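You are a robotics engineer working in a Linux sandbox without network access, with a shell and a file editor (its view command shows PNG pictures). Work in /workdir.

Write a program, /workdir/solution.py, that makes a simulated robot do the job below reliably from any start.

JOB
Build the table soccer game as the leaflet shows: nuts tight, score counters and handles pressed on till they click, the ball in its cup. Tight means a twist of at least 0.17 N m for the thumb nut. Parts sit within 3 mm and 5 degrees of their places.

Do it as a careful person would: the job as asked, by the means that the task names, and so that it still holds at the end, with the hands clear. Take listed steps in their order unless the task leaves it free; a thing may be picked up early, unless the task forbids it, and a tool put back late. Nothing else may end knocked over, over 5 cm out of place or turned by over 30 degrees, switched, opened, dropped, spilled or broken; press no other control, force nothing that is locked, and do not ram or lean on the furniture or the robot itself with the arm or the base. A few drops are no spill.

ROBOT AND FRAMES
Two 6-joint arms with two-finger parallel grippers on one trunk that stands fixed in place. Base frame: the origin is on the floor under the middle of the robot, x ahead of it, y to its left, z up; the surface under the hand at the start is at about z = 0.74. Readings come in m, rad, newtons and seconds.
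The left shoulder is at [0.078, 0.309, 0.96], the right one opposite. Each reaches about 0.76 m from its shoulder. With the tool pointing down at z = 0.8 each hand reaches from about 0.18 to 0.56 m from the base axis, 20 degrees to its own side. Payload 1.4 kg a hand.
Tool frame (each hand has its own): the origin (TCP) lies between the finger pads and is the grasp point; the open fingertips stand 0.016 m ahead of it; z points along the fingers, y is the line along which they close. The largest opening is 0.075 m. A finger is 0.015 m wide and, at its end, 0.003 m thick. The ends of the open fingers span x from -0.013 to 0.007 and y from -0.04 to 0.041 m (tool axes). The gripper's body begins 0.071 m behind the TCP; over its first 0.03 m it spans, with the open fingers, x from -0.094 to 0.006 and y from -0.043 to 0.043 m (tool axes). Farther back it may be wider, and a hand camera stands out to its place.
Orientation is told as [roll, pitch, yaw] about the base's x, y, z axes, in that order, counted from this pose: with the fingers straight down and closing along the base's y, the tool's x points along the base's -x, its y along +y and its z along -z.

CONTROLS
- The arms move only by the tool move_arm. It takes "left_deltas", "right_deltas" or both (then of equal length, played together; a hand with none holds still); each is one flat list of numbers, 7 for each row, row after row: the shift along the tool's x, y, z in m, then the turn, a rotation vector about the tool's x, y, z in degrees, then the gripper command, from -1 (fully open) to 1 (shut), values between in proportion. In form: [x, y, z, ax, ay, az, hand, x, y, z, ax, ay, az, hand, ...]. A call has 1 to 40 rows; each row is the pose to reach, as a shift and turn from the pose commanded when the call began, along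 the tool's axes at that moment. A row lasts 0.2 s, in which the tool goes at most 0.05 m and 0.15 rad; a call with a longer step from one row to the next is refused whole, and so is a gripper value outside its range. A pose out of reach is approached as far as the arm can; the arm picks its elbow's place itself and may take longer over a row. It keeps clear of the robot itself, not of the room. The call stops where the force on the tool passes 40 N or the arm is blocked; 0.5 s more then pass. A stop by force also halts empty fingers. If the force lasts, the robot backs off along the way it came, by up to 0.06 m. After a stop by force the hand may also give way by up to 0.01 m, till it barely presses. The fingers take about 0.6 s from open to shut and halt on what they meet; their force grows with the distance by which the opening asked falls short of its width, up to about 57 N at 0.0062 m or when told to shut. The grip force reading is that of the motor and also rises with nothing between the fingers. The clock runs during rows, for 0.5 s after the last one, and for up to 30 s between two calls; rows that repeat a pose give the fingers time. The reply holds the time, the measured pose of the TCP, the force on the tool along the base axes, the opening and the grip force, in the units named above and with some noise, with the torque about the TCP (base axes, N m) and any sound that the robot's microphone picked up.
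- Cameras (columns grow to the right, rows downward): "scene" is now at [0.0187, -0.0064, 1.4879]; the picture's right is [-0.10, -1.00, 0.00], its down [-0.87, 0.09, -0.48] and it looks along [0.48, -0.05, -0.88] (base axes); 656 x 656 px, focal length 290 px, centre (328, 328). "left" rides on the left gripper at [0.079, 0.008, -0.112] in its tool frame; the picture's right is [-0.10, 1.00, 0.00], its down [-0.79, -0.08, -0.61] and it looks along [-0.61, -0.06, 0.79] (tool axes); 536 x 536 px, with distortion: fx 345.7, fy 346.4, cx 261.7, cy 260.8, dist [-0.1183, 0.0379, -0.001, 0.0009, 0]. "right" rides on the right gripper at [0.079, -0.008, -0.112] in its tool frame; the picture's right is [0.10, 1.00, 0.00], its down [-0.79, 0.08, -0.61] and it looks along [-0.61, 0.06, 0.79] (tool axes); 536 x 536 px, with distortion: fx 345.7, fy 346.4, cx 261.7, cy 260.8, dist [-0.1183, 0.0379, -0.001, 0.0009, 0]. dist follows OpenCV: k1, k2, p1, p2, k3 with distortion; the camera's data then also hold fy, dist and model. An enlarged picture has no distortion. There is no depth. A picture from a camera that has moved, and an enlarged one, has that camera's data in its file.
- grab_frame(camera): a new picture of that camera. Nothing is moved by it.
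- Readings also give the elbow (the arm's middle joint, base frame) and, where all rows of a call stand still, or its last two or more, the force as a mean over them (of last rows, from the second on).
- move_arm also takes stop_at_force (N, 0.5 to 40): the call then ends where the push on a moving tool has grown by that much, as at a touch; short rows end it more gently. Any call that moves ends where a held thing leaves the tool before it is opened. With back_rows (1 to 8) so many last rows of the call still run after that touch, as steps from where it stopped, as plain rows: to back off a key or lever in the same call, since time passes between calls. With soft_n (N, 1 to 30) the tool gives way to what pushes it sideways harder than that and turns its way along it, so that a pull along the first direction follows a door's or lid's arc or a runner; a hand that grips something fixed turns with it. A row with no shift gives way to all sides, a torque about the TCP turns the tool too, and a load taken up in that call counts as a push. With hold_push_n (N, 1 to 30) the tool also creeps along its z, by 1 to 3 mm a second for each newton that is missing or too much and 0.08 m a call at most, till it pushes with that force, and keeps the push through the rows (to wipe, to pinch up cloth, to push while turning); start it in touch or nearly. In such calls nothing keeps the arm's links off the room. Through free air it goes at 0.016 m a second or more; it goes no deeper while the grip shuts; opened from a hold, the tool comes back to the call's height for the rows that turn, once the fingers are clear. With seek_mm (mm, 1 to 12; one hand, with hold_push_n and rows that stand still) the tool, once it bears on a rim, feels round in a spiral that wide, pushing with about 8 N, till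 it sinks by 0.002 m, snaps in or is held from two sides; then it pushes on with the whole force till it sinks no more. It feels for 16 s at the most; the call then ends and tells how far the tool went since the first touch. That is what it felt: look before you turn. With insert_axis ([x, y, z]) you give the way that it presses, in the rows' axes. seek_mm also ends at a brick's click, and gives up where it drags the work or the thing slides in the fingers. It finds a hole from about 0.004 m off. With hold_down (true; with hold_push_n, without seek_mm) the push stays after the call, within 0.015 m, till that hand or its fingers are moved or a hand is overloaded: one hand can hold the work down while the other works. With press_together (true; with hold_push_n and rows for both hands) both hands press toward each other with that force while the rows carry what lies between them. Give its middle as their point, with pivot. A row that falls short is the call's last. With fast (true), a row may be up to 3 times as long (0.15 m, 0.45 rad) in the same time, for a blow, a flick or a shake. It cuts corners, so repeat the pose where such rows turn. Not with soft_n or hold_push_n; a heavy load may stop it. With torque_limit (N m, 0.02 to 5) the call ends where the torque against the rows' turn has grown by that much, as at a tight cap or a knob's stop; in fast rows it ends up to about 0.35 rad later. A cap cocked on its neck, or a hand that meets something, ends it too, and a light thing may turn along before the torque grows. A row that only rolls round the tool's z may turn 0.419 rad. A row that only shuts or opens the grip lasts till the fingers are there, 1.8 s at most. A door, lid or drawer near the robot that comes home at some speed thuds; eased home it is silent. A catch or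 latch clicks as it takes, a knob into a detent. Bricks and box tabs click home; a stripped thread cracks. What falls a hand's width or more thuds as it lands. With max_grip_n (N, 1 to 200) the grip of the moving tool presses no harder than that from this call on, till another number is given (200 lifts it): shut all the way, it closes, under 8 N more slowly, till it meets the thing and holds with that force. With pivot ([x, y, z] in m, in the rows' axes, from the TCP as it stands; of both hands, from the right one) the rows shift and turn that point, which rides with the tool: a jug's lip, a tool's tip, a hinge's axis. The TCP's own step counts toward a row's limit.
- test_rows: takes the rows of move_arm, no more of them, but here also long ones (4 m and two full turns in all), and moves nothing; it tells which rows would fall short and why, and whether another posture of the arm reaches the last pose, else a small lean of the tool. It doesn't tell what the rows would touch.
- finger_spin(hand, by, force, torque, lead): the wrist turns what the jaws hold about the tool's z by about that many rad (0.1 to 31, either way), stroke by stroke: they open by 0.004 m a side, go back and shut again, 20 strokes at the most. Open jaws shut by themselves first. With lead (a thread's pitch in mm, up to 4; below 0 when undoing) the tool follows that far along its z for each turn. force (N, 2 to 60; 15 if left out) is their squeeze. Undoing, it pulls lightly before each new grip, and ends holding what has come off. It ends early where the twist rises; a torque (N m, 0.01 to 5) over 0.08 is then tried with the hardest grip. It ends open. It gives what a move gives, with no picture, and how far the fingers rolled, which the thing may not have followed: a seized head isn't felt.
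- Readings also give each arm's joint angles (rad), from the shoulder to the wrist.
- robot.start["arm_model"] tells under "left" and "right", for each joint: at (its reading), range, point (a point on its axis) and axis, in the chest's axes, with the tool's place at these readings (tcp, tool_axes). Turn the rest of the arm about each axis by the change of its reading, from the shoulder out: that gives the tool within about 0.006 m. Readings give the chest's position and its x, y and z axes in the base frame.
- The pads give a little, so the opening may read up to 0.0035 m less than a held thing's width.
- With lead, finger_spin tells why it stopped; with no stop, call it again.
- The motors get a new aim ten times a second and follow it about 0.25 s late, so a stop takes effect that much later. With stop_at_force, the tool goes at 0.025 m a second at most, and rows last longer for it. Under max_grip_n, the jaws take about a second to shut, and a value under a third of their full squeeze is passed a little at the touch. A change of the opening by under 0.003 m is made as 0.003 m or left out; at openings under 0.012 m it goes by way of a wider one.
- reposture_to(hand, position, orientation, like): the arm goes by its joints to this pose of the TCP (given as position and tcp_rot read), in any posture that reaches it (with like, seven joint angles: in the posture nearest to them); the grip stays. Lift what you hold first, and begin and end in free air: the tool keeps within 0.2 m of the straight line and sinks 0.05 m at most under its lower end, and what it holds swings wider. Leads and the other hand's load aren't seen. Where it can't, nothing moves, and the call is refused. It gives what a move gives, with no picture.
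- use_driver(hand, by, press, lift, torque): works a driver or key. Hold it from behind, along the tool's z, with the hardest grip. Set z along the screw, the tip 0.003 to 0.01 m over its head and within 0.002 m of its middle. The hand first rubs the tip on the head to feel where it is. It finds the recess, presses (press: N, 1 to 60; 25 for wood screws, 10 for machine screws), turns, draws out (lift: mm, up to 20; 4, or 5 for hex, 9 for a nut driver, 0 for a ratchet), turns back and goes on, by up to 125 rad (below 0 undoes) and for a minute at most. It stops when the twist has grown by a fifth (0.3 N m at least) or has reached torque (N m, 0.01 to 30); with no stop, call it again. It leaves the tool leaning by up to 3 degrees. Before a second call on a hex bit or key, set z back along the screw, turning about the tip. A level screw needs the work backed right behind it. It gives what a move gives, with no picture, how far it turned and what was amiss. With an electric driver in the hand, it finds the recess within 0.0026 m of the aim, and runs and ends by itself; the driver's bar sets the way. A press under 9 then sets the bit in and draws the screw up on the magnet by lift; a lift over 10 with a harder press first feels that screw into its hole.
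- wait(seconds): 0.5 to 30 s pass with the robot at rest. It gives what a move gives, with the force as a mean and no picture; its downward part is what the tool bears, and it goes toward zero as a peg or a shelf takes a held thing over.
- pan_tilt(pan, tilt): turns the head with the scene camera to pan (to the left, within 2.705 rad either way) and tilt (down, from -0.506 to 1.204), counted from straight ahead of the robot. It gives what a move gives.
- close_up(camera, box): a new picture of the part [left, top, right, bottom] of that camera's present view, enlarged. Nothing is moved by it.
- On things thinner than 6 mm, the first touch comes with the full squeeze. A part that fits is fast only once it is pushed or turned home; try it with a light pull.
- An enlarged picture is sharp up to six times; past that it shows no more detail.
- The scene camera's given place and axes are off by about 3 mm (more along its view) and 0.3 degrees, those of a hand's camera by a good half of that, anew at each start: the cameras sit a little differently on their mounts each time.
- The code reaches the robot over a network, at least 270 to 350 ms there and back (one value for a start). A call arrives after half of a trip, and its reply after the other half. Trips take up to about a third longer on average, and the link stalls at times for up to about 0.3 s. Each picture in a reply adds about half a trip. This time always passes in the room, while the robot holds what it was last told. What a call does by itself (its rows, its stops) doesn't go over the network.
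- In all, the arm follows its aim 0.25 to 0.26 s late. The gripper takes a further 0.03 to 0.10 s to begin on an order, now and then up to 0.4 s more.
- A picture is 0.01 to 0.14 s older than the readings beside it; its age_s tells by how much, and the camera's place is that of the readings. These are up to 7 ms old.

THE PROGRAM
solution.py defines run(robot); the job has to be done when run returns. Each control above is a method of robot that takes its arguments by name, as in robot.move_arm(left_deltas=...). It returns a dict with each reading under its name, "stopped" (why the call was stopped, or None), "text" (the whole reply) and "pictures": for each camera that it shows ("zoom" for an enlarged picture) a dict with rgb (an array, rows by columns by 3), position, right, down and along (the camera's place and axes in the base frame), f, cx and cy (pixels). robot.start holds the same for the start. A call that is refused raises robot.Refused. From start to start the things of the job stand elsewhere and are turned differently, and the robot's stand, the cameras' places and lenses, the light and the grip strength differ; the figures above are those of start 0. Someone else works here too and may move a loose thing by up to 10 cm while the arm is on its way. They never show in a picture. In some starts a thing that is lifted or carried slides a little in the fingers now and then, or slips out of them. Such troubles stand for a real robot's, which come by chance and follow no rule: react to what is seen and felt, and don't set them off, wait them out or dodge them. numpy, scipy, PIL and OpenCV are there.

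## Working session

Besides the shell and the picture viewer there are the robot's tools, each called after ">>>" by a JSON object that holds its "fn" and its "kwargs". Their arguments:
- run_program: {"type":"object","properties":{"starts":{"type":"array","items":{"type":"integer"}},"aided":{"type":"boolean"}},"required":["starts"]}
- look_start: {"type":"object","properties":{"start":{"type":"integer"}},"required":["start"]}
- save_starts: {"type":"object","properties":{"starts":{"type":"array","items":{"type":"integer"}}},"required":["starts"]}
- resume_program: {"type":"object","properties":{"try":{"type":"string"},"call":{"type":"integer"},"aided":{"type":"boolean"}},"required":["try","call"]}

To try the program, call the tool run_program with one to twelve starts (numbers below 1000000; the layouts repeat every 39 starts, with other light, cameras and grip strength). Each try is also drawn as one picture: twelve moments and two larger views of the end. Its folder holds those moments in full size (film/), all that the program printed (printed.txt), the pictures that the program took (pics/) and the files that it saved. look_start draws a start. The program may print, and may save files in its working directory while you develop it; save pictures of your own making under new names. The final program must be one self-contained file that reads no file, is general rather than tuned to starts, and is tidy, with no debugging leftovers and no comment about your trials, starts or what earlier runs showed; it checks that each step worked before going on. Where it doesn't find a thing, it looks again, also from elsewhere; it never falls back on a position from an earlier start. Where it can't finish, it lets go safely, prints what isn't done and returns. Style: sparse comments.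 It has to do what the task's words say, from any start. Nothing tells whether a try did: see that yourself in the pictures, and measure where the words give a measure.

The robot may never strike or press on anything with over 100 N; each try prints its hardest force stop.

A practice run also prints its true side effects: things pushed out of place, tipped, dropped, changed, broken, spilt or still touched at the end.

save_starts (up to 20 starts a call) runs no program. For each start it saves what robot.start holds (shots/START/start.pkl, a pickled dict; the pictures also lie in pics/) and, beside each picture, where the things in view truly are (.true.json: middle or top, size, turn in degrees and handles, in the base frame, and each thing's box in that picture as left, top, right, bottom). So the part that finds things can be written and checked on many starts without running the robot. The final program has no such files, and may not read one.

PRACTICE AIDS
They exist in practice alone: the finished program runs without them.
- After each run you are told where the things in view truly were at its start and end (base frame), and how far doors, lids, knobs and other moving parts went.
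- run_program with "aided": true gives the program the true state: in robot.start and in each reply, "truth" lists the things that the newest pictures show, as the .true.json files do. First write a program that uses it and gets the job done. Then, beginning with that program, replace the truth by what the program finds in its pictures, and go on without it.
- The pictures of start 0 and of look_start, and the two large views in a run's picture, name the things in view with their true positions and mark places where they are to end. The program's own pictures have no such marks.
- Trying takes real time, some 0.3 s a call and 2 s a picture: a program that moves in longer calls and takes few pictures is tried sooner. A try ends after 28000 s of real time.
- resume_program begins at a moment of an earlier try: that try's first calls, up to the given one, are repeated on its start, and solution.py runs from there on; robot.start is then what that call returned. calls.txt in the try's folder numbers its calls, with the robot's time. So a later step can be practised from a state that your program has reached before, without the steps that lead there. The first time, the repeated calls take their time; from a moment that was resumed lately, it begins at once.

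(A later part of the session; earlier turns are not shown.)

```bash
cd /workdir; cat src/k_job.py
```

```text
# ---------------------------------------------------------------- the job

class Seat:
    """A part's place in the case, and how far (mm and degrees) the part may be off it.

    The part slides in along the way by the depth; it has entered from the catch on, and may be let go the spare
    short of its place or at one of the offsets. The hand leans no more than the lean there.
    """

    def __init__(self, name, kind, place, yaw, travel, leeway, way=-Z, lean=35, offsets=()):
        self.name, self.kind, self.way, self.lean = name, kind, way, lean
        (self.depth, self.catch, self.spare), self.leeway = np.array(travel) * MM, np.array(leeway, float)
        self.local = frame(np.array(place) * MM + Z * FEET * MM, turn(Z * rad(yaw)))
        offsets = [np.eye(4), *offsets]
        self.ends = np.array([self.local @ D @ S for D in offsets for S in kind.twins])
        self.costs = np.repeat([norm(D[:3, 3]) / 0.003 + norm(rotvec(D[:3, :3])) for D in offsets], len(kind.twins))
        self.standoff = self.depth + (0.037 if kind in (HANDLE, BALL) else 0.01)
        self.thing, self.done, self.failures, self.shunned = None, False, 0, []

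    def fitting(self, arms, T):
        """The ends with the case at a pose, and what it costs to lean, come up to them and press with each grip."""
        ends, way = T @ self.ends, T[:3, :3] @ self.way
        W = np.tile(ends[:, None] @ self.kind.grasps, (1, len(arms), 1, 1))
        costs = self.costs[:, None] + np.where(tilt_of(W) > self.lean, np.inf, (tilt_of(W) / 35) ** 2)
        costs += efforts(arms, self.kind, frame(-way * self.standoff) @ ends)
        for end, grip in np.argwhere(np.isfinite(costs) & (self.kind in COUNTERS)):
            central = abs((inv(ends[end]) @ W[end, grip])[1, 3]) < 0.02
            costs[end, grip] += max(32 - arms[grip // len(self.kind.grasps)].strength(W[end, grip], way), 0) / 8 if central else np.inf
        return ends, costs

    def strain(self, T):
        """How badly the case stands for this seat at each of these poses."""
        P, (x, y), yaw = T[:, :3] @ self.local[:, 3], T[:, :2, 3].T, np.arctan2(T[:, 1, 0], T[:, 0, 0])
        skew, ahead = wrap(2 * yaw) / 2, T[:, 0, 0] > 0
        aslant = {side: skew - np.arctan2(*(P - base).T[1::-1]) for side, base in BASE.items()}
        if self.kind is HANDLE:
            cost = ((P[:, 0] - 0.375) / 0.115) ** 6 + ((y + 0.04) / 0.04) ** 2 + (skew / rad(3.5) + 0.2) ** 2
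        elif self.kind is BALL:
            cost = ((x - np.where(ahead, 0.46, 0.35)) / 0.02) ** 2 + ((y + np.where(ahead, 0.03, 0.24)) / 0.04) ** 2 + (skew / rad(10) - 1.2) ** 2
        elif self.kind in RODS:
            cost = stretch(T[:, :3, 3], "left", 0.6) + stretch(P, "right", 0.53) + (aslant["right"] / rad(22)) ** 4
        else:
            far, gain = {RAIL: (0.55, 0), NUT: (0.5, 0), GOAL: (0.5, 0.06)}.get(self.kind, (0.5, 0.02))
            cost = np.minimum(*(stretch(P, side, far + gain * np.minimum(aslant[side] ** 2 / 0.25, 1)) for side in BASE))
            cost += np.exp((0.262 - P[:, 0]) / 0.005) * (self.kind in COUNTERS)
        return cost + sum(4 * np.exp(-np.sum((T - S)[:, :2, 3] ** 2, 1) / 0.02 ** 2 - (wrap(yaw - yaw_of(S)) / 0.15) ** 2) for S in self.shunned)


def stretch(P, side, far):
    """How awkward it is for an arm to work at these points."""
    r = norm(P[:, :2] - BASE[side][:2], axis=1)
    return np.exp((r - far) / 0.008) + np.exp((0.19 - r) / 0.01) + np.exp((0.246 - P[:, 0]) / 0.005)


def slot(kind, x, yaw):
    """A rod's place. It may go in rolled over, but right on its side only with its men's feet toward the middle."""
    rolled = [frame(R=turn(Y * rad(roll) * np.sign(x) * np.cos(rad(yaw)))) for roll in (-60, -30, 30, 60, 90)]
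    return Seat(kind.name, kind, (x, 0, 50), yaw, (7, 4.5, 2.6), (2.5, 15, 2.5, 2, 60, 2), lean=46, offsets=rolled)


def handle_seat(rod):
    """The handle's place with the rod pushed to its stop."""
    x, outward = rod.local[0, 3] / MM, round(rod.local[1, 1])
    seat = Seat(f"handle of the {rod.name}", HANDLE, (x, 146 * outward, 50), 90 - 90 * outward, (20.5, 4, 2), (3, 6, 3, 5, 60, 5), -Y * outward, 10)
    seat.rod = rod
    return seat


def between(A, B, t):
    return frame(A[:3, 3] + t * (B[:3, 3] - A[:3, 3]), A[:3, :3] @ turn(t * rotvec(A[:3, :3].T @ B[:3, :3])))


class Job(Hands):
    """The leaflet's steps, and how each kind of part is fitted."""

    upset = False

    def __init__(self, robot):
        super().__init__(robot)
        goals = [Seat("goal", GOAL, (x, 0, 30), yaw, (44, 3.5, 1.5), (3, 2.5, 2.5, 4, 4, 4)) for x, yaw in ((-154.3, 180), (154.3, 0))]
        reds, blues = [slot(RODS[2], -100, 0), slot(RODS[3], 34, 0)], [slot(RODS[0], -34, 180), slot(RODS[1], 100, 180)]
        rails = [Seat("side rail", RAIL, (0, y, 60), 0, (24, 4, 1.5), (2.5, 2.5, 2.5, 5, 1, 1)) for y in (89, -89)]
        nuts = [Seat("thumb nut", NUT, (x, y, 78), 0, (6, 2.8, 2.6), (2.5, 2.5, 4, 8, 8, 360)) for x in (-132, 132) for y in (89, -89)]
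        counters = [Seat(kind.name, kind, (x, 0, 55.5), 0, (7, 2.5, 3.5), (2.5, 2.5, 2.5, 3, 5, 3), lean=16) for kind, x in zip(COUNTERS, (-144, 144))]
        cup = Seat("ball", BALL, (*CUP, 43.5), 0, (0, -5, 6), (3, 3, 4, 360, 360, 360), lean=50, offsets=[frame(Z * h * MM) for h in (4, 8, 12, 16)])
        self.steps = [goals, reds, blues, rails, nuts, counters, [handle_seat(rod) for rod in reds + blues], [cup]]

    def seats(self):
        return [seat for step in self.steps for seat in step]

    def loose_parts(self, kind=None):
        seated = [seat.thing for seat in self.seats()]
        return [t for t in self.things if t not in seated and t.kind in (*LOOSE, *RODS) and kind in (None, t.kind)]

    def build(self):
        self.survey()
        checkpoint(self, True)
        for step in self.steps:
            self.work_through(step)

    def work_through(self, step):
        """Fills a step's seats: of two slots the farther first, else the handiest. One that keeps failing has to wait."""
        def urgency(seat):
            if seat.kind in RODS:
                return seat.failures, -put(self.case.pose, seat.local[:3, 3])[0]
            return seat.failures, seat.strain(self.case.pose[None])[0]

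        while not all(seat.done for seat in step):
            seat = min((seat for seat in step if not seat.done), key=urgency)
            if seat.failures > 8 or self.overdue():
                raise Trouble(f"the {seat.name} could not be fitted")
            self.complete(seat)

    def complete(self, seat):
        """Has up to three goes at a seat."""
        for _ in range(3):
            try:
                if self.upset:
                    self.regroup()
                    self.upset = False
                if seat.failures in (3, 5, 7):
                    seat.shunned.append(self.case.pose)
                self.bring_case(seat)
                if seat.thing is None:
                    if seat.kind in (*RODS, HANDLE) and seat.failures < 3:
                        self.clear(distance_from(footprint([(seat.kind.body, self.case.pose @ seat.local)])) < 0.01)
                    self.mount(seat)
                if seat.kind is NUT:
                    self.screw(seat)
                if seat.kind is HANDLE:
                    self.clamp(seat)
                    self.centre(seat)
                seat.done = True
                log("DONE", seat.name)
                checkpoint(self)
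                return
            except Trouble as trouble:
                log("TROUBLE", trouble)
                print(f"{seat.name}: {trouble}")
                seat.failures, self.upset = seat.failures + 1, True

    # ------------------------------------------------------------ moving the case

    def barred(self, T):
        """The cells that must be free for the case, with all that is on it, to be dragged to a pose and used there."""
        swept = footprint([(CASE.body, between(self.case.pose, T, t)) for t in np.linspace(0, 1, 9)])
        riders = [(seat.kind.body, T @ inv(self.case.pose) @ seat.thing.pose) for seat in self.seats() if seat.thing]
        return (distance_from(swept | footprint(riders)) < 0.01) | (distance_from(footprint([(CASE.body, T)])) < 0.02)

    def in_the_way(self, barred):
        return [t for t in self.loose_parts() if t.base is None and t.kind is not RING and barred[cells(put(t.pose, t.body.p))].any()]

    def shoving(self, T):
        """For each of these poses, how hard the case would crowd the ring or the rack on its way there."""
        start, costs = self.case.pose, 0
        spots = [(t.pose[:3, 3], 0.028) for t in self.things if t.kind is RING] + [(p, 0.1) for p in self.rack.box()[::2]]
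        share = np.linspace(0, 1, 9)[:, None]
        spin = np.exp(-1j * (yaw_of(start) + share * wrap(np.arctan2(T[:, 1, 0], T[:, 0, 0]) - yaw_of(start))))
        for point, margin in spots:
            p = spin * ((point - start[:3, 3] - share[..., None] * (T - start)[:, :3, 3]) @ [1, 1j, 0])
            clear = np.maximum(np.abs(p.real) - 0.176, np.abs(p.imag) - 0.095)
            costs += (np.maximum(np.minimum(margin, clear[0]) - clear.min(0), 0) / 0.003) ** 2
        return costs

    def choose_stand(self, seat):
        """Where the case should stand for a seat, and if it can for later ones: on the table, with little to clear away."""
        start, inland = self.case.pose, distance_from(~self.table)
        T = np.array([flat(0, 0, yaw + np.pi * (start[0, 0] < 0)) for yaw in rad(range(-42, 43, 3))])
        places = GROUND[84:184:2, 152:320:4].reshape(-1, 1, 3)
        T = np.tile(T, (len(places), 1, 1, 1))
        T[..., :3, 3] = places
        footing = np.min([inland[cells(T @ np.r_[foot * MM, 1])] for foot in box(-130, 130, -75, 75, 0, 0)[0]], 0)
        T, footing = T[footing > 0.003], footing[footing > 0.003]
        costs = seat.strain(T) + sum(np.minimum(other.strain(T) / 1.5, 1) ** 2 for other in self.seats() if not other.done and other is not seat)
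        costs += self.shoving(T) + np.exp((0.007 - footing) / 0.003) + 0.5 * ~self.table[cells(T @ seat.local[:, 3])]
        costs += 2 * norm((T - start)[:, :2, 3], axis=1) + 0.6 * norm((T - start)[:, :2, 0], axis=1)
        best = np.inf, start
        order = np.argsort(costs)
        for i in np.r_[order[:100], order[100:1000:5], order[1000:10000:30]]:
            if costs[i] < best[0]:
                clearing = sum({RAIL: 1.5, BALL: 1.2}.get(t.kind, 0.7) + 10 * t.stuck for t in self.in_the_way(self.barred(T[i])))
                best = min(best, (costs[i] + clearing, T[i]), key=lambda offer: offer[0])
        log("stand", seat.name, round(best[0], 1), best[1][:2, 3] * 1000, round(np.degrees(yaw_of(best[1]))), seat.strain(np.array([start, best[1]])))
        return best[1]

    def bring_case(self, seat):
        case = self.case
        if seat.strain(case.pose[None])[0] < 1.5:
            return
        stand, rise = self.choose_stand(seat), MM
        for _ in range(5):
            off, (now, then) = gap(stand, case.pose), seat.strain(np.array([case.pose, stand]))
            if now < then + 1 or norm(off[:2]) + 0.15 * abs(off[5]) < 0.005:
                return
            self.clear(self.barred(stand) | CRAMPED)
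            if self.in_the_way(self.barred(stand)):
                raise Trouble("the way for the case could not be cleared")
            riders = [seat.thing for seat in self.seats()]
            hop = route(self.arms, self.room(case), case, (stand[None], [0]), there=self.room(case, *riders))
            if hop is None:
                raise Trouble("the case cannot be gripped")
            if self.take(case, hop):
                start, off = case.pose, gap(case.pose, stand)
                steps = int(norm(off[:2]) / 0.015 + abs(off[5]) / 0.06) + 1
                poses = [shifted(between(start, stand, t / steps), Z * (rise if t < steps else MM)) @ inv(case.local)
                         for t in range(1, steps + 1)]
                if not self.haul(hop.arm, poses, 3 * unit((poses[0] - hop.arm.pose)[:3, 3])):
                    rise = 0.009
                case.move(CASE.settled(case.pose))
                self.let_go(hop.arm, hop.openings[1])
            self.find_case()
            log("case off", mmd(gap(stand, case.pose)))

    def removal(self, thing, barred=False):
        """A carry that takes a thing to a free spot, if there is one."""
        placed, _, costs = free_spots(thing.kind, self.taken(thing) | barred)
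        return route(self.arms, self.room(thing), thing, (placed, costs + 4 * norm(placed[:, :3, 3] - BASE["right"], axis=1)))

    def set_aside(self, thing, barred=False):
        """Has a go at taking a thing to a free spot. False if there is no way to."""
        hop = self.removal(thing, barred)
        if hop and self.take(thing, hop):
            self.lay(thing, hop.pose, hop.openings[1])
        return hop is not None

    def loosen(self, things, barred=False):
        """Makes one of these things easier to grip, by dragging it or by taking a neighbour away. False if it cannot."""
        around = distance_from(footprint([(thing.body, thing.pose) for thing in things])) < 0.09
        neighbours = [thing for thing in self.in_the_way(around) if thing not in things]
        return any(self.fetch(thing) for thing in things) or any(self.set_aside(thing, barred | around) for thing in neighbours)

    def clear(self, barred):
        """Takes the loose parts off these cells, as far as it can."""
        for _ in range(30):
            in_way = self.in_the_way(barred)
            if not any(self.set_aside(thing, barred) for thing in in_way) and not self.loosen(in_way, barred):
                break
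        for thing in in_way:
            thing.stuck = True

    # ------------------------------------------------------------ putting parts in their places

    def stopovers(self, thing):
        """Where a thing may be set down on its way: a rod in the empty slots, the rest on the table."""
        if thing.kind not in RODS:
            return [], free_spots(thing.kind, self.taken(thing))
        used = [t.local[0, 3] / MM for t in self.things if t.kind in RODS and t.base is self.case and t is not thing]
        slots = [slot(thing.kind, x, yaw) for x in SLOTS for yaw in (0, 180) if all(abs(x - u) > 10 for u in used)]
        slots, placed, costs = zip(*((seat, *end) for seat in slots for end in zip(*seat.fitting(self.arms, self.case.pose))))
        return slots, (np.array(placed), self.case.pose @ np.array([seat.local for seat in slots]), np.array(costs) + 1)

    def mount(self, seat):
        """Brings a part of the right kind to its seat, in as many carries as it takes."""
        for _ in range(16):
            parts = [thing for thing in self.loose_parts(seat.kind) if thing.doubts < 5]
            parts, offers = parts or [self.hunt(seat.kind, self.case.pose[:3, 3])], []
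            for thing in parts:
                slots, stops = self.stopovers(thing)
                hop = route(self.arms, self.room(thing), thing, seat.fitting(self.arms, CASE.settled(self.case.pose)), stops)
                if hop:
                    offers.append((hop, thing, slots))
            if not offers:
                if not self.loosen([thing for thing in parts if (thing.kind not in RODS or not thing.base) and not self.removal(thing)]):
                    seat.shunned.append(self.case.pose)
                    raise Trouble("it cannot be brought to its place")
                continue
            hop, thing, slots = min(offers, key=lambda offer: offer[0].cost + offer[1].doubts)
            if self.fumbles > 2 and thing.base is None and self.fetch(thing):
                continue
            if not thing.faced:
                self.face(thing)
            elif not self.take(thing, hop):
                continue
            elif hop.stop < 0:
                if self.insert(thing, seat, hop):
                    seat.thing = thing
                    return
            elif slots:
                self.insert(thing, slots[hop.stop], hop)
            else:
                self.lay(thing, hop.pose, hop.openings[1])
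        raise Trouble("it does not stay in its place")

    def insert(self, thing, seat, hop):
        """Puts the thing in the hand into a seat and lets go. True if it then shows there."""
        arm, way = hop.arm, self.case.pose[:3, :3] @ seat.way
        local = min(seat.ends, key=lambda local: norm(gap(self.case.pose @ local, hop.pose)))
        before = shifted(self.case.pose @ local @ inv(thing.local), -way * (seat.standoff + 0.002))
        self.travel(arm, arm.lifted(before, 0))
        self.sight(arm, thing)
        askew = seat.kind is RAIL and (thing.score < 0.55 or norm(gap(inv(hop.grasp), thing.local)[3:]) > 0.12)
        home = not askew and self.enter(thing, seat, local) and self.slide(thing, seat, local)
        if home and seat.kind in COUNTERS:
            home = thing.fast = self.press({arm: way}, min(arm.strength(arm.pose, way), 36))
        if not home and arm.holding():
            self.misses.append(hop.pose @ hop.grasp)
            thing.faced, thing.doubts = seat.kind not in (GOAL, HANDLE), 1
            arm.glide(arm.lifted(before, 0), 0.3)
            raise Trouble("it did not go in")
        thing.move(thing.pose, self.case)
        self.let_go(arm, hop.openings[1])
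        if self.seated(thing, seat, self.sight(arm, thing), 0.68) or thing.fast or self.inspect(thing, seat):
            return thing.fast or seat.kind not in COUNTERS
        if not self.locate(thing):
            self.recover(thing)
        return False

    def seated(self, thing, seat, views, least=0.45):
        """Measures a part that should lie in a seat, and tells whether it does."""
        local = min((seat.local @ S for S in seat.kind.twins), key=lambda local: norm(gap(self.case.pose @ local, thing.pose)))
        spread = np.minimum(seat.leeway, 12) * 0.6
        found, *wider = (self.measure(thing, views[::-1], loose(k * spread[:3], k * spread[3:]), self.case.pose @ local) for k in (1, 3))
        found = max(found, *wider, key=lambda fit: fit.score + 0.06 * (fit is found))
        thing.move(found.pose, self.case)
        off = gap(local, thing.local)
        log("seated", seat.name, mmd(off), round(found.score, 2))
        return found.score > least and np.all(np.abs(np.r_[off[:3] / MM, np.degrees(off[3:])]) < seat.leeway)

    def inspect(self, thing, seat):
        """Looks at a seat from above."""
        arm = self.overlook(put(self.case.pose, seat.local[:3, 3]), 0.27)[0].arm
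        return self.seated(thing, seat, self.sight(arm, thing))

    # ------------------------------------------------------------ nuts and handles

    def screw(self, seat):
        """Turns a nut down stroke by stroke, till the wrist lags by the twist that it meets or the hardest grip slips."""
        nut, home = seat.thing, shifted(seat.local, -Z * 0.006)
        arm, poses = stroke(self.arms, self.room(nut), put(self.case.pose, home[:3, 3]))
        if arm is None:
            raise Trouble("it cannot be turned")
        log("stroke", arm.side, len(poses) * 6, tilt_of(poses[0]).round())
        height, lags, bias, slips = (nut.local - home)[2, 3], [0.6], np.zeros(3), 0
        arm.opening = 0.042
        self.travel(arm, arm.lifted(frame(nut.pose[:3, 3]) @ poses[0], 0.025))
        for count in range(1100 // len(poses)):
            W = frame(put(self.case.pose, home[:3, 3] + Z * np.clip(height, 0, 0.006))) @ poses
            if count:
                back = np.array([arm.reading_for(shifted(T, Z * 0.007)) for T in W])
                arm.follow(arm.paced([arm.q, *back[norm(back - arm.q, axis=1).argmin()::-1]], 2.4), rest=0, fast=True)
            for _ in range(3):
                arm.peck(shifted(W[0], -bias), -Z)
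                miss = (arm.pose - W[0])[:3, 3]
                bias += 0.7 * np.clip(miss, -0.004, 0.004)
                if norm(miss) < 0.0018:
                    break
            twist, slipped = arm.twist([arm.reading_for(T) for T in W], -2 * Z * (height > 0.0035), lags)
            found = self.measure(nut, self.sight(arm, nut)[::-1], loose([1, 1, 2], [1, 1, 0]), self.case.pose @ shifted(home, Z * height))
            nut.move(found.pose, self.case)
            height = (nut.local - home)[2, 3]
            log("  stroke", count, "miss", miss * 1000, "twist %.2f slipped %d height %.1f score %.2f" % (twist, slipped, height * 1000, found.score))
            if found.score < 0.4 and slipped:
                seat.thing = None
                raise Trouble("it came off")
            slips += (slipped or twist > 0.17) and height < 0.003
            if twist > TIGHT and height < 0.003 or slips > 5:
                return
        if twist < 0.1 and height < 0.003 and not slipped:
            self.overturn(seat)
        raise Trouble("it does not get tight")

    def overturn(self, seat):
        """Takes off a nut that spins on the rail, as it does upside down, and stands it on its rim."""
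        nut, seat.thing = seat.thing, None
        upended = nut.pose @ frame(R=HALF["x"])
        for S in NUT.twins:
            nut.move(upended @ S, self.case)
            if self.set_aside(nut):
                return

    def clamp(self, seat):
        """Squeezes a handle onto its rod between the shut fingers of both hands."""
        if seat.thing.fast:
            return
        rod, x, outward = seat.rod.thing, seat.local[0, 3], -seat.way[1]
        rod.move(self.case.pose @ shifted(seat.rod.local, seat.way * 0.012), self.case)
        faces = [((x, -0.098 * outward, 0.0645), -seat.way, -0.12), (put(seat.thing.local, Y * 0.031), seat.way, 0.02)]
        loads, limit = {}, 38
        for point, way, slope in faces:
            way = self.case.pose[:3, :3] @ way
            arm = self.left if way[1] < 0 else self.right
            T, force = poke(arm, self.room(), put(self.case.pose, point), way)
            if T is None:
                raise Trouble("it cannot be pressed")
            local, bias = inv(self.case.pose) @ T, np.zeros(3)
            arm.opening = 0
            self.travel(arm, shifted(T, -0.02 * way), alone=not loads)
            self.sight(arm, seat.thing)
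            for _ in range(5):
                T = shifted(self.case.pose @ local, -0.003 * way)
                arm.peck(shifted(T, -bias), way)
                miss = (arm.pose - T)[:3, 3]
                bias += 0.8 * miss
                log("  poke", arm.side, round(force), miss * 1000)
                if norm(miss) < 0.002:
                    break
            loads[arm], limit = unit(way + Z * slope), min(limit, force)
        seat.thing.fast = self.press(loads, limit)
        for arm, way in loads.items():
            arm.glide(shifted(arm.pose, -0.015 * way), 0.4, rest=0)
            self.let_go(arm, 0)
        self.find_case()
        if not seat.thing.fast:
            raise Trouble("it did not click")

    def centre(self, seat):
        """Draws a rod back to the middle by its handle, which also shows that the handle holds."""
        handle, rod = seat.thing, seat.rod.thing
        for _ in range(5):
            handle.move(rod.pose @ frame(Y * 0.1575), rod)
            if abs(rod.local[1, 3]) < 0.0025:
                return
            shift = -rod.local[1, 3] * self.case.pose[:3, 1]
            hop = route(self.arms, self.room(handle), handle, (shifted(handle.pose, shift)[None], [0]))
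            if hop and self.take(handle, hop):
                self.haul(hop.arm, [shifted(hop.arm.pose, shift * share) for share in (0.6, 1)], unit(shift))
                handle.move(handle.pose, self.case)
                self.let_go(hop.arm, hop.openings[1])
            self.inspect(rod, seat.rod)

    def finish(self):
        """Sets down what the hands hold, and takes them out of the way."""
        for arm in sorted(self.arms, key=lambda arm: self.load(arm) is None):
            try:
                if self.load(arm) and arm.holding():
                    self.put_down(self.load(arm))
            except Trouble:
                arm.glide(shifted(arm.pose, Z * (TABLE - self.load(arm).box()[:, 2].min())), 0.3, stop_at_force=8)
            if self.load(arm):
                self.things.remove(self.load(arm))
            try:
                self.let_go(arm, arm.opening or OPEN)
                self.park(arm)
            except Trouble as trouble:
                print(f"The {arm.side} arm could not be parked: {trouble}")


def run(robot):
    job = Job(robot)
    try:
        job.build()
    except Trouble as trouble:
        print(f"Stopped, as {trouble}.")
    job.finish()
    missing = [seat.name for seat in job.seats() if not seat.done]
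    print("Not done: " + ", ".join(missing) if missing else "The game is built.")
```

```bash
cd /workdir; cat src/h_scene.py; cat src/c_types.py
```

```text
# ---------------------------------------------------------------- the scene

CRUISE = 0.11
PATIENCE = 7500
PARK = {"left": frame((0.28, 0.42, 0.97), DOWN), "right": frame((0.28, -0.42, 0.97), DOWN)}
REACH = np.minimum(*(norm(CELLS - base[:2], axis=2) for base in BASE.values()))
CRAMPED = CELLS[..., 0] < 0.2
BLOCK = Body([box(-150, 150, -95, 95, -1, 58)], step=100)


def cells(P):
    return tuple(np.moveaxis(np.clip(np.rint((P[..., :2] - CORNER) / CELL).astype(int), 0, np.array(GRID) - 1), -1, 0))


def footprint(bodies):
    mask = np.zeros(GRID, np.uint8)
    for body, T, *_ in bodies:
        cv2.fillConvexPoly(mask, cv2.convexHull(np.int32((put(T, body.corners)[:, 1::-1] - CORNER[::-1]) / CELL + 0.5)), 1)
    return mask > 0


def distance_from(mask):
    return cv2.distanceTransform(np.uint8(~mask), cv2.DIST_L2, 5) * CELL


class Thing:
    """A body whose pose is kept relative to what carries it: a hand, another thing or nothing."""

    def __init__(self, kind, pose, base=None):
        self.kind, self.body = kind, kind.body
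        self.move(pose, base)
        self.gripped = self.rested = self.score = None
        self.faced, self.fast, self.stuck, self.doubts = kind not in (GOAL, HANDLE), False, False, 0

    def move(self, pose, base=None):
        self.base, self.local = base, pose if base is None else inv(base.pose) @ pose

    @property
    def pose(self):
        return self.local if self.base is None else self.base.pose @ self.local

    @property
    def perched(self):
        """Whether it rests on something other than the table."""
        return self.base is not None or norm(put(self.pose - self.kind.settled(self.pose), self.body.corners), axis=1).max() > 0.007

    def buried(self):
        """Whether its pose cannot be true, as it would lie within the table or what carries it."""
        sunk = put(self.pose, self.body.corners)[:, 2].min() < TABLE - 0.01
        return sunk or self.base is not None and self.base.body.distance(put(self.local, self.body.p)).min() < -0.004

    def box(self, margin=0.0):
        return put(self.pose, list(itertools.product(*zip(self.body.low - margin, self.body.high + margin))))


class Room:
    """What a hand or a part could run into, and the hand poses at which something went amiss."""

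    def __init__(self, things, heights, misses):
        self.things, self.heights, self.misses = [(t.body, inv(t.pose), t.box(0.02)) for t in things], heights, misses
        self.points = np.concatenate([put(t.pose, t.body.p) for t in things])

    def missed(self, W):
        return sum(1 for M in self.misses if norm(W[:3, 3] - M[:3, 3]) < 0.025 and norm(W[:3, :3] - M[:3, :3]) < 0.4)

    def around(self, body, T):
        """The clearance of a body, up to 0.02 m, from all but the table."""
        P = put(T, np.r_[body.p, body.corners])
        tall = self.heights[cells(P)]
        least = np.min(P[:, 2] - TABLE - tall, initial=0.02, where=tall > 0)
        for other, back, bounds in self.things:
            near = P[np.all((P > bounds.min(0)) & (P < bounds.max(0)), 1)]
            if len(near):
                least = min(least, other.distance(put(back, near)).min())
        near = put(inv(T), self.points[self.points[:, 2] > P[:, 2].min() - 0.01])
        near = near[np.all((near > body.low - 0.02) & (near < body.high + 0.02), 1)]
        return min(least, body.distance(near).min()) if len(near) else least

    def over(self, body, T):
        """The clearance of a body that is lifted from here."""
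        return min(self.around(body, shifted(T, Z * rise)) for rise in (0.02, 0.04, 0.06))


class Scene:
    """What is known of the table, and the ways to move over it and learn more."""

    def __init__(self, robot):
        self.arms = self.left, self.right = Arm(robot, "left"), Arm(robot, "right")
        self.calibration = Calibration(self.arms)
        self.things, self.album, self.misses, self.ghosts = [], [], [], []
        self.table = CELLS[..., 0] > 0.15
        self.heights = np.float32((CELLS[..., 0] > 0.7) | (CELLS[..., 1] > 0.52)) * 0.22

    def other(self, arm):
        return self.right if arm is self.left else self.left

    def overdue(self):
        return max(arm.reply["time"] for arm in self.arms) > PATIENCE

    def bodies(self, *but):
        return [(thing.body, thing.pose, 2 * MM) for thing in self.things if thing not in but]

    def room(self, *but):
        return Room([thing for thing in self.things if thing not in but], self.heights, self.misses)

    def look(self, arm, points=None):
        picture = arm.snap(points)
        screens = [(hand_at(round(arm.width / MM), False), arm.pose, 2 * MM), *self.other(arm).bulk()]
        view = View(picture, arm.pose @ arm.eye, screens, self.bodies(), self.table, arm.shade)
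        view.arm, view.q, arm.shade = arm, arm.q, view.shade
        return view

    def headroom(self, T, points, skyline=None):
        """How far these points of the tool stay above a skyline, or above the cruising height and all that is tall."""
        P = put(T, points)
        least = np.maximum(CRUISE, self.heights[cells(P)] + 0.02) if skyline is None else skyline[cells(P)]
        return (P[:, 2] - TABLE - least).min()

    def skyline(self, load):
        """The heights at which a load is carried: clear of all things, yet low, so that a slip does little harm."""
        slopes = [thing.box()[:, 2].max() - TABLE - np.maximum(distance_from(footprint([(thing.body, thing.pose)])) - 0.02, 0)
                  for thing in self.things if thing is not load]
        return np.max([self.heights + 0.008, *slopes], 0) + 0.022

    def load(self, arm):
        """What a hand should be holding, if anything."""
        return next((thing for thing in self.things if thing.base is arm), None)

    def travel(self, arm, T, rest=2, alone=True):
        """Up, across and down to a pose; if alone, with the other arm out of the way."""
        def raised(T):
            for _ in range(2):
                T = arm.lifted(T, max(extra - self.headroom(T, points, skyline), 0))
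            return T

        if alone:
            self.park(self.other(arm))
        load, points, skyline, pace = self.load(arm), np.r_[arm.hand.corners, arm.hand.p[::3]], None, 1.0
        if load:
            sagging = [put(frame(R=turn(Y * angle)) @ load.local, load.body.p[::3]) for angle in (-0.18, 0.18)]
            points, skyline = np.concatenate([points, *sagging]), self.skyline(load)
            pace = 0.35 if load.kind is BALL else 0.75
        for extra in (0, 0.04):
            if not arm.exact:
                arm.glide(raised(arm.pose))
                arm.anchor()
            A, A2, B2 = arm.pose, raised(arm.pose), raised(T)
            poses = np.array([raised(arm.pose_at(q)) for q in np.linspace(*map(arm.reading_for, (A2, B2)), 18)])
            heights = poses[:, 2, 3]
            dips = np.minimum(np.maximum.accumulate(heights), np.maximum.accumulate(heights[::-1])[::-1]) - heights
            path = arm.paced([arm.reading_for(arm.lifted(*lift)) for lift in zip(poses, dips)], pace)
            if norm(gap(A, A2)) > 0.003:
                path = arm.paced(arm.shaft(A, A2), pace) + path
            if norm(gap(T, B2)) > 0.003:
                path += arm.paced(arm.shaft(T, B2)[::-1], pace)
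            if arm.follow(path, rest=rest):
                return
            if load and not arm.holding():
                raise Trouble(f"the {load.kind.name} was dropped")
        raise Trouble("a move was cut short")

    def visit(self, arm, T):
        """Takes an empty hand toward a viewpoint, and looks from where it has got to."""
        arm.opening = OPEN
        with contextlib.suppress(Trouble):
            self.travel(arm, T)
        return self.look(arm)

    def park(self, arm):
        if norm(gap(arm.pose, PARK[arm.side])[:3]) > 0.05:
            self.travel(arm, PARK[arm.side], 0, False)

    def nearest(self, point):
        """The arms with empty hands, the handiest for a point first."""
        free = [arm for arm in self.arms if self.load(arm) is None]
        return sorted(free, key=lambda arm: norm(BASE[arm.side] - point) + 0.2 * norm(arm.pose[:3, 3] - point))

    def overlook(self, point, distance, count=1, arms=None, slants=(0, 15, 30, 45, 55)):
        """Takes an empty hand to look at a point, from so many sides."""
        views = []
        for farther, arm in itertools.product((1, 1.4, 2), arms or self.nearest(point)):
            for T in arm.viewpoints(point, distance * farther, slants):
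                apart = all(norm((T @ arm.eye - view.pose)[:3, 3]) > 0.4 * distance for view in views)
                if len(views) < count and apart and self.headroom(T, hand_at(75).corners) > -0.015:
                    views.append(self.visit(arm, T))
            if views:
                return views
        raise Trouble("a place cannot be looked at")

    # ------------------------------------------------------------ the first survey

    def discover(self, arm, kind, places):
        """Looks for a landmark from here, and then over each of these places."""
        for place in [None, *places]:
            view = self.overlook(np.array([*place, TABLE]), 0.36, 1, [arm], (15, 30))[0] if place else self.look(arm)
            self.album.append(view)
            found = find_landmark(view, kind)
            if found.score > 0.6 and found.count > 250:
                thing = Thing(kind, found.pose)
                thing.mark = self.calibration.landmark(found.pose)
                self.things.append(thing)
                self.sighted(view, found, thing)
                return thing
        raise Trouble(f"the {kind.name} was not found")

    def sighted(self, view, found, landmark):
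        self.calibration.add(view, found, landmark.mark)
        for thing in self.things:
            thing.move(self.calibration.pose(thing.mark))
        for view in self.album:
            view.pose = view.arm.pose_at(view.q) @ view.arm.eye

    def calibrate(self, arm, count):
        """Looks at the landmarks from the postures that tell most about the arm's errors."""
        calibration, done = self.calibration, []
        for _ in range(count):
            offers = []
            for thing, (distance, x) in itertools.product(self.things, ((0.25, -0.08), (0.3, 0.04), (0.38, 0), (0.45, 0))):
                for T in arm.viewpoints(thing.pose[:3, 3] + [x, 0, 0.03], distance, (0, 20, 40, 55), range(-180, 180, 30)):
                    q = arm.reading_for(T)
                    if self.headroom(T, arm.hand.corners) > 0.03 and all(np.abs(q - p).max() > 0.35 for p in done):
                        A, noise = calibration.linear(arm, q, thing.pose, thing.mark)
                        news = np.linalg.solve(noise + loose(0.3, 0.1), A @ calibration.spread @ A.T)
                        offers.append((np.linalg.slogdet(np.eye(6) + news)[1] - 0.6 * np.abs(q - arm.q).max(), T, thing))
            if not offers:
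                return
            _, T, thing = max(offers, key=lambda offer: offer[0])
            done.append(arm.reading_for(T))
            view = self.visit(arm, T)
            self.album.append(view)
            found = fit([view], thing.body, thing.pose, calibration.doubt(view, thing.pose, thing.mark))
            if found.score < 0.62:
                found = max(found, find_landmark(view, thing.kind), key=lambda f: f.score)
            if found.score > 0.6 and found.count > 150:
                self.sighted(view, found, thing)

    def sweep(self, arm, wanted, most, before=(), distance=0.31):
        """Yields views that between them cover the wanted cells, as far as this arm can see them."""
        def covered(eye):
            q = put(inv(eye), P)
            far, (x, y) = norm(q, axis=1), q[:, :2].T / np.abs(q[:, 2])
            shown = (q[:, 2] > 0) & (np.abs(x) < 0.7) & (y > -0.72) & (y < -0.08) & (far < 0.47) & (eye[2, 3] - TABLE > 0.62 * far)
            q = put(back, P[shown])
            shown[shown] = BLOCK.inside(q) | ~BLOCK.hides(q, put(back, eye[:3, 3]), 0)
            return shown

        P, back = GROUND[::8, ::8][wanted[::8, ::8]], inv(self.case.pose)
        enough = min(12, 0.15 * len(P))
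        for view in before:
            P = P[~covered(view.pose)]
        targets = np.unique(np.round(P / 0.1), axis=0) * [0.1, 0.1, 0] + Z * TABLE
        T = np.array([T for p in targets for T in arm.viewpoints(p, distance, (5, 25, 40), range(-180, 180, 45))
                      if self.headroom(T, arm.hand.corners) > 0.01])
        covers = np.array([covered(t @ arm.eye) for t in T])
        for _ in range(most if len(T) else 0):
            best = np.argmax(covers.sum(1) / (1.5 + np.abs(joints(arm.side, T) - arm.q).max(1)))
            if covers[best].sum() <= enough:
                return
            covers = covers[:, ~covers[best]]
            yield self.visit(arm, T[best])

    def survey(self):
        wanted = self.table & (REACH < 0.76) & (np.abs(CELLS[..., 1]) < 0.62)
        self.park(self.left)
        self.case = self.discover(self.right, CASE, [(0.45, -0.15), (0.45, -0.35), (0.45, 0)])
        self.calibrate(self.right, 7)
        self.album += self.sweep(self.right, wanted & (CELLS[..., 1] < 0), 8, self.album)
        self.park(self.right)
        rack = self.discover(self.left, FULL_RACK, [(0.42, 0.42), (0.58, 0.42), (0.45, 0.2)])
        self.calibrate(self.left, 9)
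        self.album += self.sweep(self.left, wanted, 8, self.album)
        self.rack = Thing(RACK, rack.pose)
        self.things = [self.case, self.rack]
        self.things += [Thing(kind, rack.pose @ frame(np.array([x, 0, 45]) * MM), self.rack) for kind, x in zip(RODS, RACKED)]
        chart = Chart(self.album, self.bodies())
        self.map_table(chart)
        self.collect(chart)
        self.map_heights(chart)

    def map_table(self, chart):
        """Finds the table's near right corner: the right angle that takes in the most bare wood and the least else."""
        gain = np.where(footprint(self.bodies()), 0, chart.layer() - 0.4)[:240, :420]
        best = -np.inf
        for yaw in rad(np.arange(-10, 10, 0.25)):
            turned = np.int32((CELLS @ turn(Z * yaw)[:2, :2] - CORNER) / CELL + 100.5)
            sums = np.zeros(np.add(GRID, 200))
            np.add.at(sums, tuple(turned[:240, :420].reshape(-1, 2).T), gain.ravel())
            sums = sums[::-1, ::-1].cumsum(0).cumsum(1)[::-1, ::-1]
            if sums.max() > best:
                best, self.table = sums.max(), np.all(turned >= np.unravel_index(sums.argmax(), sums.shape), 2)

    def map_heights(self, chart):
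        """Carves the space over unexplained cells wherever a view looked through it at the bare table."""
        x, y = np.moveaxis(CELLS, -1, 0)
        margins = (x > 0.64) & (y > -0.45) | (x > 0.28) & (y > self.rack.pose[1, 3])
        solid = margins & (chart.layer() < 0.4) & (distance_from(footprint(self.bodies())) > 0.03)
        through = [cv2.erode(np.uint8(view.bare & free), np.ones((5, 5))) for view, free in zip(chart.views, chart.free)]
        heights = np.zeros(GRID, np.float32)
        for level in np.arange(0.02, 0.25, 0.02):
            for view, mask in zip(chart.views, through):
                if view.pose[2, 3] > TABLE + level + 0.03:
                    ahead = (GROUND + Z * level - view.pose[:3, 3]) @ view.pose[:3, 2] > 0.03
                    solid &= ~(ahead & (view.from_above(mask, level) > 0.9))
            heights[cv2.morphologyEx(np.uint8(solid), cv2.MORPH_OPEN, np.ones((5, 5))) > 0] = level + 0.02
        self.heights = cv2.dilate(heights, np.ones((7, 7)))

    def candidates(self, chart, kind, count, barred, rests=None, floors=(0.0,)):
        """Things of a kind that a chart may show, each with its worth from 0 to 1."""
        offers, base, props = [], chart.base, footprint(chart.known * (rests is None))
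        allowed = (distance_from(footprint([(base.body, base.pose)]) if base else self.table) < 0.01) & ~barred
        for floor in floors:
            spots = [spot for spot in chart.spot(kind, rests, 0.15 if kind is GOAL else 0.4, 200, floor) if allowed[cells(spot[1][:3, 3])]]
            spots = spots[:count * (1 + (kind is GOAL))]
            if kind is GOAL and rests is None:
                spots += [(likeness, frame(T[:3, 3], HALF["z"] @ T[:3, :3])) for likeness, T in spots if abs(T[2, 0]) > 0.7]
            for likeness, T in spots:
                touches = (props & footprint([(kind.body, T)])).any()
                for propped in [floor > 0.02] if base else [False] * (not floor) + [True] * int(touches):
                    found, overlap = chart.examine(kind, T, propped)
                    thing = Thing(kind, found.pose if base or propped else kind.settled(found.pose), base)
                    if found.score > (0.45 if base else 0.3) and overlap > 0.43 and thing.perched >= propped and not thing.buried():
                        offers.append(((0.6 if kind is GOAL else likeness) * found.score * overlap, thing))
        return offers

    def collect(self, chart):
        """Adds the loose things that the first survey shows."""
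        offers = [offer for kind, count in LOOSE.items() for offer in self.candidates(chart, kind, count + 14, REACH > 0.78, [0])]
        added = []
        for worth, thing in sorted(offers, key=lambda offer: -offer[0]):
            own = footprint([(thing.body, thing.pose)])
            shared = (own & footprint([(t.body, t.pose) for t in added])).sum() / own.sum()
            if worth > 0.12 and shared < 0.25 and sum(t.kind is thing.kind for t in added) < LOOSE[thing.kind]:
                added.append(thing)
                log("found", thing.kind.name, thing.pose[:2, 3] * 1000, round(np.degrees(yaw_of(thing.pose))), round(worth, 2))
        self.things += added



# ---------------------------------------------------------------- kinds of things

CELL, CORNER, GRID = 0.0025, np.array([0.1, -0.7]), (300, 570)
CELLS = np.stack(np.meshgrid(*map(np.arange, GRID), indexing="ij"), -1) * CELL + CORNER
GROUND = np.dstack([CELLS, np.full(GRID, TABLE)])
HALF = {axis: turn(np.pi * v) for axis, v in zip("xyz", (X, Y, Z))}


TILTS = (-45, -35, -25, -15, -7, 0, 7, 15, 22, 28, 33, 37)


def grasps(point, across, width, bite=4.0, cost=0.0, down=-Z, tilts=TILTS):
    """Tool poses in a body's frame that pinch it at a point, leaning away from the camera by each tilt."""
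    found = []
    for y, tilt in itertools.product((across, -across), rad(tilts)):
        R = np.transpose([np.cross(y, down), y, down]) @ turn(Y * tilt)
        tip = np.array([-5 - 7 * np.clip(tilt / 0.5, -1, 1), 0, 16])
        sink = bite - (7 - abs(tip[0] + 5)) * abs(np.sin(tilt))
        found.append((frame((np.array(point) + down * sink - R @ tip) * MM, R), width * MM, cost + 1.5 * (tilt > 0.6)))
    return found


def all_round(width, bite):
    return [g for a in range(0, 180, 15) for g in grasps((0, 0, 0), turn(Z * rad(a))[:, 0], width, bite, tilts=(*TILTS, 40))]


class Kind:
    """A body, its coloured patches, the ways it can lie (rests), be let go (poises) and be gripped, and the turns that
    leave it the same (twins). The line along which the fingers close on it may rise by no more than the slope."""

    def __init__(self, name, body, patches, rests=((0, 0, 0),), twins=(), yaws=24, grips=(), squeeze=30, poises=((0, 0, 0),), slope=0.3):
        self.name, self.body, self.yaws, self.squeeze, self.slope = name, body, yaws, squeeze, slope
        self.patches = [(tint, body.solids if solids is None else [s * MM for s in solids]) for tint, solids in patches]
        self.tint = self.patches[0][0] if patches[0][1] is None else None
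        self.paint = body if self.tint else Body(patches[0][1], step=100)
        mixes = [np.random.default_rng(0).dirichlet(np.full(s.size // 3, 6 / s.size), 200 // len(self.patches[0][1]))
                 @ s.reshape(-1, 3) for s in self.patches[0][1]]
        self.dots = np.concatenate(mixes)
        self.twins = [np.eye(4)] + [frame(R=R) for R in twins]
        self.rests, self.poises = ([frame(Z * -(body.corners @ turn(rad(w))[2]).min(), turn(rad(w))) for w in turns]
                                   for turns in (rests, poises))
        self.radius = norm(body.corners, axis=1).max()
        grips = [g for g in grips if hand_at(round(g[1] / MM) + 1).distance(put(inv(g[0]), body.p)).min() > 0]
        self.grasps, self.widths, self.costs = (np.array([g[i] for g in grips]) for i in range(3))

    def settled(self, T):
        """The nearest pose in which it lies on the table."""
        rest = max((rest @ S for rest in self.rests for S in self.twins), key=lambda rest: rest[2, :3] @ T[2, :3])
        R = T[:3, :3] @ rest[:3, :3].T
        return flat(*T[:2, 3], np.arctan2(R[1, 0] - R[0, 1], R[0, 0] + R[1, 1])) @ rest

    def headings(self, T):
        """The turns about the vertical at which it looks different, when it lies like this."""
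        repeats = sum(T[2, :3] @ S[:3, :3] @ T[2, :3] > 0.98 for S in self.twins)
        return np.arange(max(self.yaws // repeats, 1)) * 2 * np.pi / self.yaws

    def spread(self, T, mm, degrees, height=1.5, tilt=0.6):
        """The covariance of a pose from which it may have slid and spun on the table."""
        R = np.kron(np.eye(2), T[:3, :3])
        rolled = loose(0, [0, 3 * tilt * (self in RODS), 0])
        return R.T @ loose([mm, mm, height], [tilt, tilt, degrees * (len(self.headings(T)) > 1)]) @ R + rolled

    @functools.lru_cache(600)
    def stencils(self, rest, yaw):
        """For each colour: its height, and weights that favour it on the body and not beside it."""
        T, half, result = flat(0, 0, yaw, 0) @ self.rests[rest], int(self.radius / CELL) + 5, []
        for tint, solids in self.patches:
            mask, solids = np.zeros((2 * half + 1,) * 2, np.uint8), [put(T, s.reshape(-1, 3)) for s in solids]
            for s in solids:
                cv2.fillConvexPoly(mask, cv2.convexHull(np.int32((s[:, 1::-1] / CELL + half) * 8)), 1, shift=3)
            band = cv2.dilate(mask, np.ones((7, 7))) - cv2.dilate(mask, np.ones((3, 3)))
            level = 0.75 * np.median([s[:, 2].max() for s in solids]) + 0.25 * min(s[:, 2].min() for s in solids)
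            result.append((tint, round(level / 0.005) * 0.005, np.float32(mask / mask.sum() - 0.8 * band / band.sum()) / len(self.patches)))
        return result


def rod_kind(team, men):
    """It is gripped by a man, or by the shaft where it lies rolled over."""
    painted, plain = rod_solids(men)
    grips = [g for y in MEN[men] for g in grasps((0, y, 0), X, 10, 4, abs(y - 10) / 100)]
    for y, roll in itertools.product((-23, 23) if men == 3 else (-47, 0, 47), range(-90, 91, 30)):
        across, _, up = turn(Y * rad(roll)).T
        grips += grasps((0, y, 0), across, 6, 3.5, 2 + abs(y - 10) / 40, -up)
    return Kind(f"{team.__name__} {'attack' if men == 3 else 'defense'} rod", Body(painted + plain),
                [(team, painted)], [(0, 86, 0), (0, -86, 0), (0, 0, 0)], yaws=120, grips=grips)


def counter_kind(team):
    painted, plain = counter_solids()
    grips = [g for y in (0, -36, 36) for g in grasps((0, y, 6), X, 13.8, 3.5, abs(y) / 15)]
    grips += [g for y in (-33, 0, 33) for g in grasps((0, y, 11.8), Z, 23.7, 4, abs(y) / 100, X)]
    for T, width, cost in grasps((0, 0, 0), Y, 70.8, 0, 1.5, X, (-45, -38, -30, 30, 38, 45)):
        tips = put(T, np.array([(-12, 0, 16), (2, 0, 16)]) * MM)
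        if T[2, 2] < 0:
            grips.append((shifted(T, [5.3 * MM - tips[:, 0].max(), 0, 11.8 * MM - tips[:, 2].min()]), width, cost))
    body = Body(painted + plain, [e for y in (42, -42) for z in (-0.1, 9.9) for e in circle(3.1, (0, y, z))], step=3)
    return Kind(f"{team.__name__} score counter", body, [(team, painted)], [(0, 90, 0), (0, 0, 0)], [HALF["z"]], 48, grips, 50,
                [(0, lean, 0) for lean in (0, 90, 12, 20, 27)])


def goal_kind():
    """Besides the grip that sets it in, it has some on its side walls, clear of the flanges, that can right it."""
    grips = grasps((0, 0, 12), X, 30, 6)
    for side, lean in itertools.product((1, -1), rad(range(0, 181, 15))):
        for T, width, cost in grasps((0, 0, 0), Y, 60, 0, 1.5, -turn(Y * lean * side)[:, 2], [0]):
            tips = put(T, np.array([(-12, 0, 16), (2, 0, 16)]) * MM)
            grips.append((shifted(T, [side * (5 * MM - (side * tips[:, 0]).min()), 0, 0.003 * np.cos(lean) - tips[:, 2].mean()]), width, cost))
    rests = [(0, 0, 0), (0, 90, 0), (0, -90, 0), (180, 0, 0)]
    return Kind("goal", goal_body(), [(white, None)], rests, grips=grips, squeeze=20, poises=rests[:1] + rests[:3])


def rail_kind():
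    """One that stands on edge is gripped by its faces, and set down leaning so far that it falls flat."""
    grips = [(G, width, (x / 130) ** 2 + 1.5 * (x * G[0, 0] < 40))
             for x in (-100, -68, -34, 0, 34, 68, 100) for G, width, _ in grasps((x, 0, 0), Y, 18, 4)]
    grips += [g for x in (-60, 0, 60) for side in (1, -1) for g in grasps((x, 9 * side, 0), Z, 12, 7, abs(x) / 50, -side * Y, (-25, -7, 0, 15, 28))]
    body = Body([box(-150, 150, -9, 9, -6, 6)], [e for x in (132, -132) for z in (6.05, -6.05) for e in circle(3.7, (x, 0, z))])
    return Kind("side rail", body, [(brown, None)], [(0, 0, 0), (90, 0, 0)], HALF.values(), 90, grips, 57,
                [(roll, 0, 0) for roll in (0, 0, 0, 0, 0, 0, 42, -42)], 0.75)


def rack_kinds():
    walls = mirrored(slotted_wall(90, RACKED, 42, 49), 1) + mirrored([box(31, 40, -83, 83, 0, 7)], 0)
    rods = [[[s + [x, 0, 45] for s in group] for group in rod_solids(men)] for x, men in zip(RACKED, (3, 2, 2, 3))]
    full = Body(walls + [s for rod in rods for group in rod for s in group], step=5)
    patches = [(blue, rods[0][0] + rods[1][0]), (red, rods[2][0] + rods[3][0])]
    return Kind("rack", Body(walls), patches), Kind("rack", full, patches, yaws=60)


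RACKED = (-67.5, -22.5, 22.5, 67.5)
SPUN = [turn(Z * rad(a)) for a in range(15, 360, 15)]
RACK, FULL_RACK = rack_kinds()
PITCH = [box(-98, 98, -42, 42, 14.1, 14.4)] + mirrored([box(-138, 138, 42, 83, 14.1, 14.4)], 1)
CASE = Kind("case", case_body(), [(green, PITCH), (red, [box(-132, -100, -39, 39, 13, 14)]),
                                  (blue, [box(100, 132, -39, 39, 13, 14)])], yaws=60, squeeze=57,
            grips=[g for x, y, z in itertools.product((-67, 0, 67), (-89, 89), (34, 52))
                   for g in grasps((x, y, z), Y, 15, 8, abs(x) / 200 + (z - 34) / 30, tilts=TILTS[2:-3])])
GOAL = goal_kind()
RODS = [rod_kind(blue, 3), rod_kind(blue, 2), rod_kind(red, 2), rod_kind(red, 3)]
RAIL = rail_kind()
NUT = Kind("thumb nut", Body([lathe([(-6, 11.6), (-5, 12.3), (4.5, 12.3), (6, 11)], sides=24)],
                             circle(3.35, (0, 0, 6.05)) + circle(3.35, (0, 0, -6.05)), step=2),
           [(dark, None)], [(0, 0, 0), (0, 90, 0)], SPUN, poises=[(0, lean, 0) for lean in (0, 0, 0, 0, 22, 90)],
           grips=all_round(24.6, 3.5) + grasps((0, 0, 0), Y, 24.6, 3.5, 3, X, (-50, -45, -38, -32, 32, 38)))
RING = Kind("ring", Body([lathe([(-5, 16.5), (5, 16.5)], sides=24)], circle(8, (0, 0, 5.05)), step=2), [(dark, None)], yaws=1)
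HANDLE = Kind("handle", Body([lathe([(-31, 8.6), (-27.7, 10.84), (27.7, 10.84), (31, 8.6)], axis=1, sides=8)],
                             circle(3.1, (0, -31.05, 0), 1), step=2),
              [(dark, None)], squeeze=57, grips=grasps((0, 0, 0), X, 20, 7) + grasps((0, 0, 0), Y, 62, 7, 0.6))
COUNTERS = [counter_kind(red), counter_kind(blue)]
BALL = Kind("ball", Body([sphere(11.1, (0, 0, 0), 24)], step=2), [(orange, None)], twins=SPUN, yaws=1,
            grips=all_round(22, 4.5), squeeze=15)
LOOSE = {GOAL: 2, RAIL: 2, HANDLE: 4, NUT: 4, RING: 1, BALL: 1, COUNTERS[0]: 1, COUNTERS[1]: 1}
```

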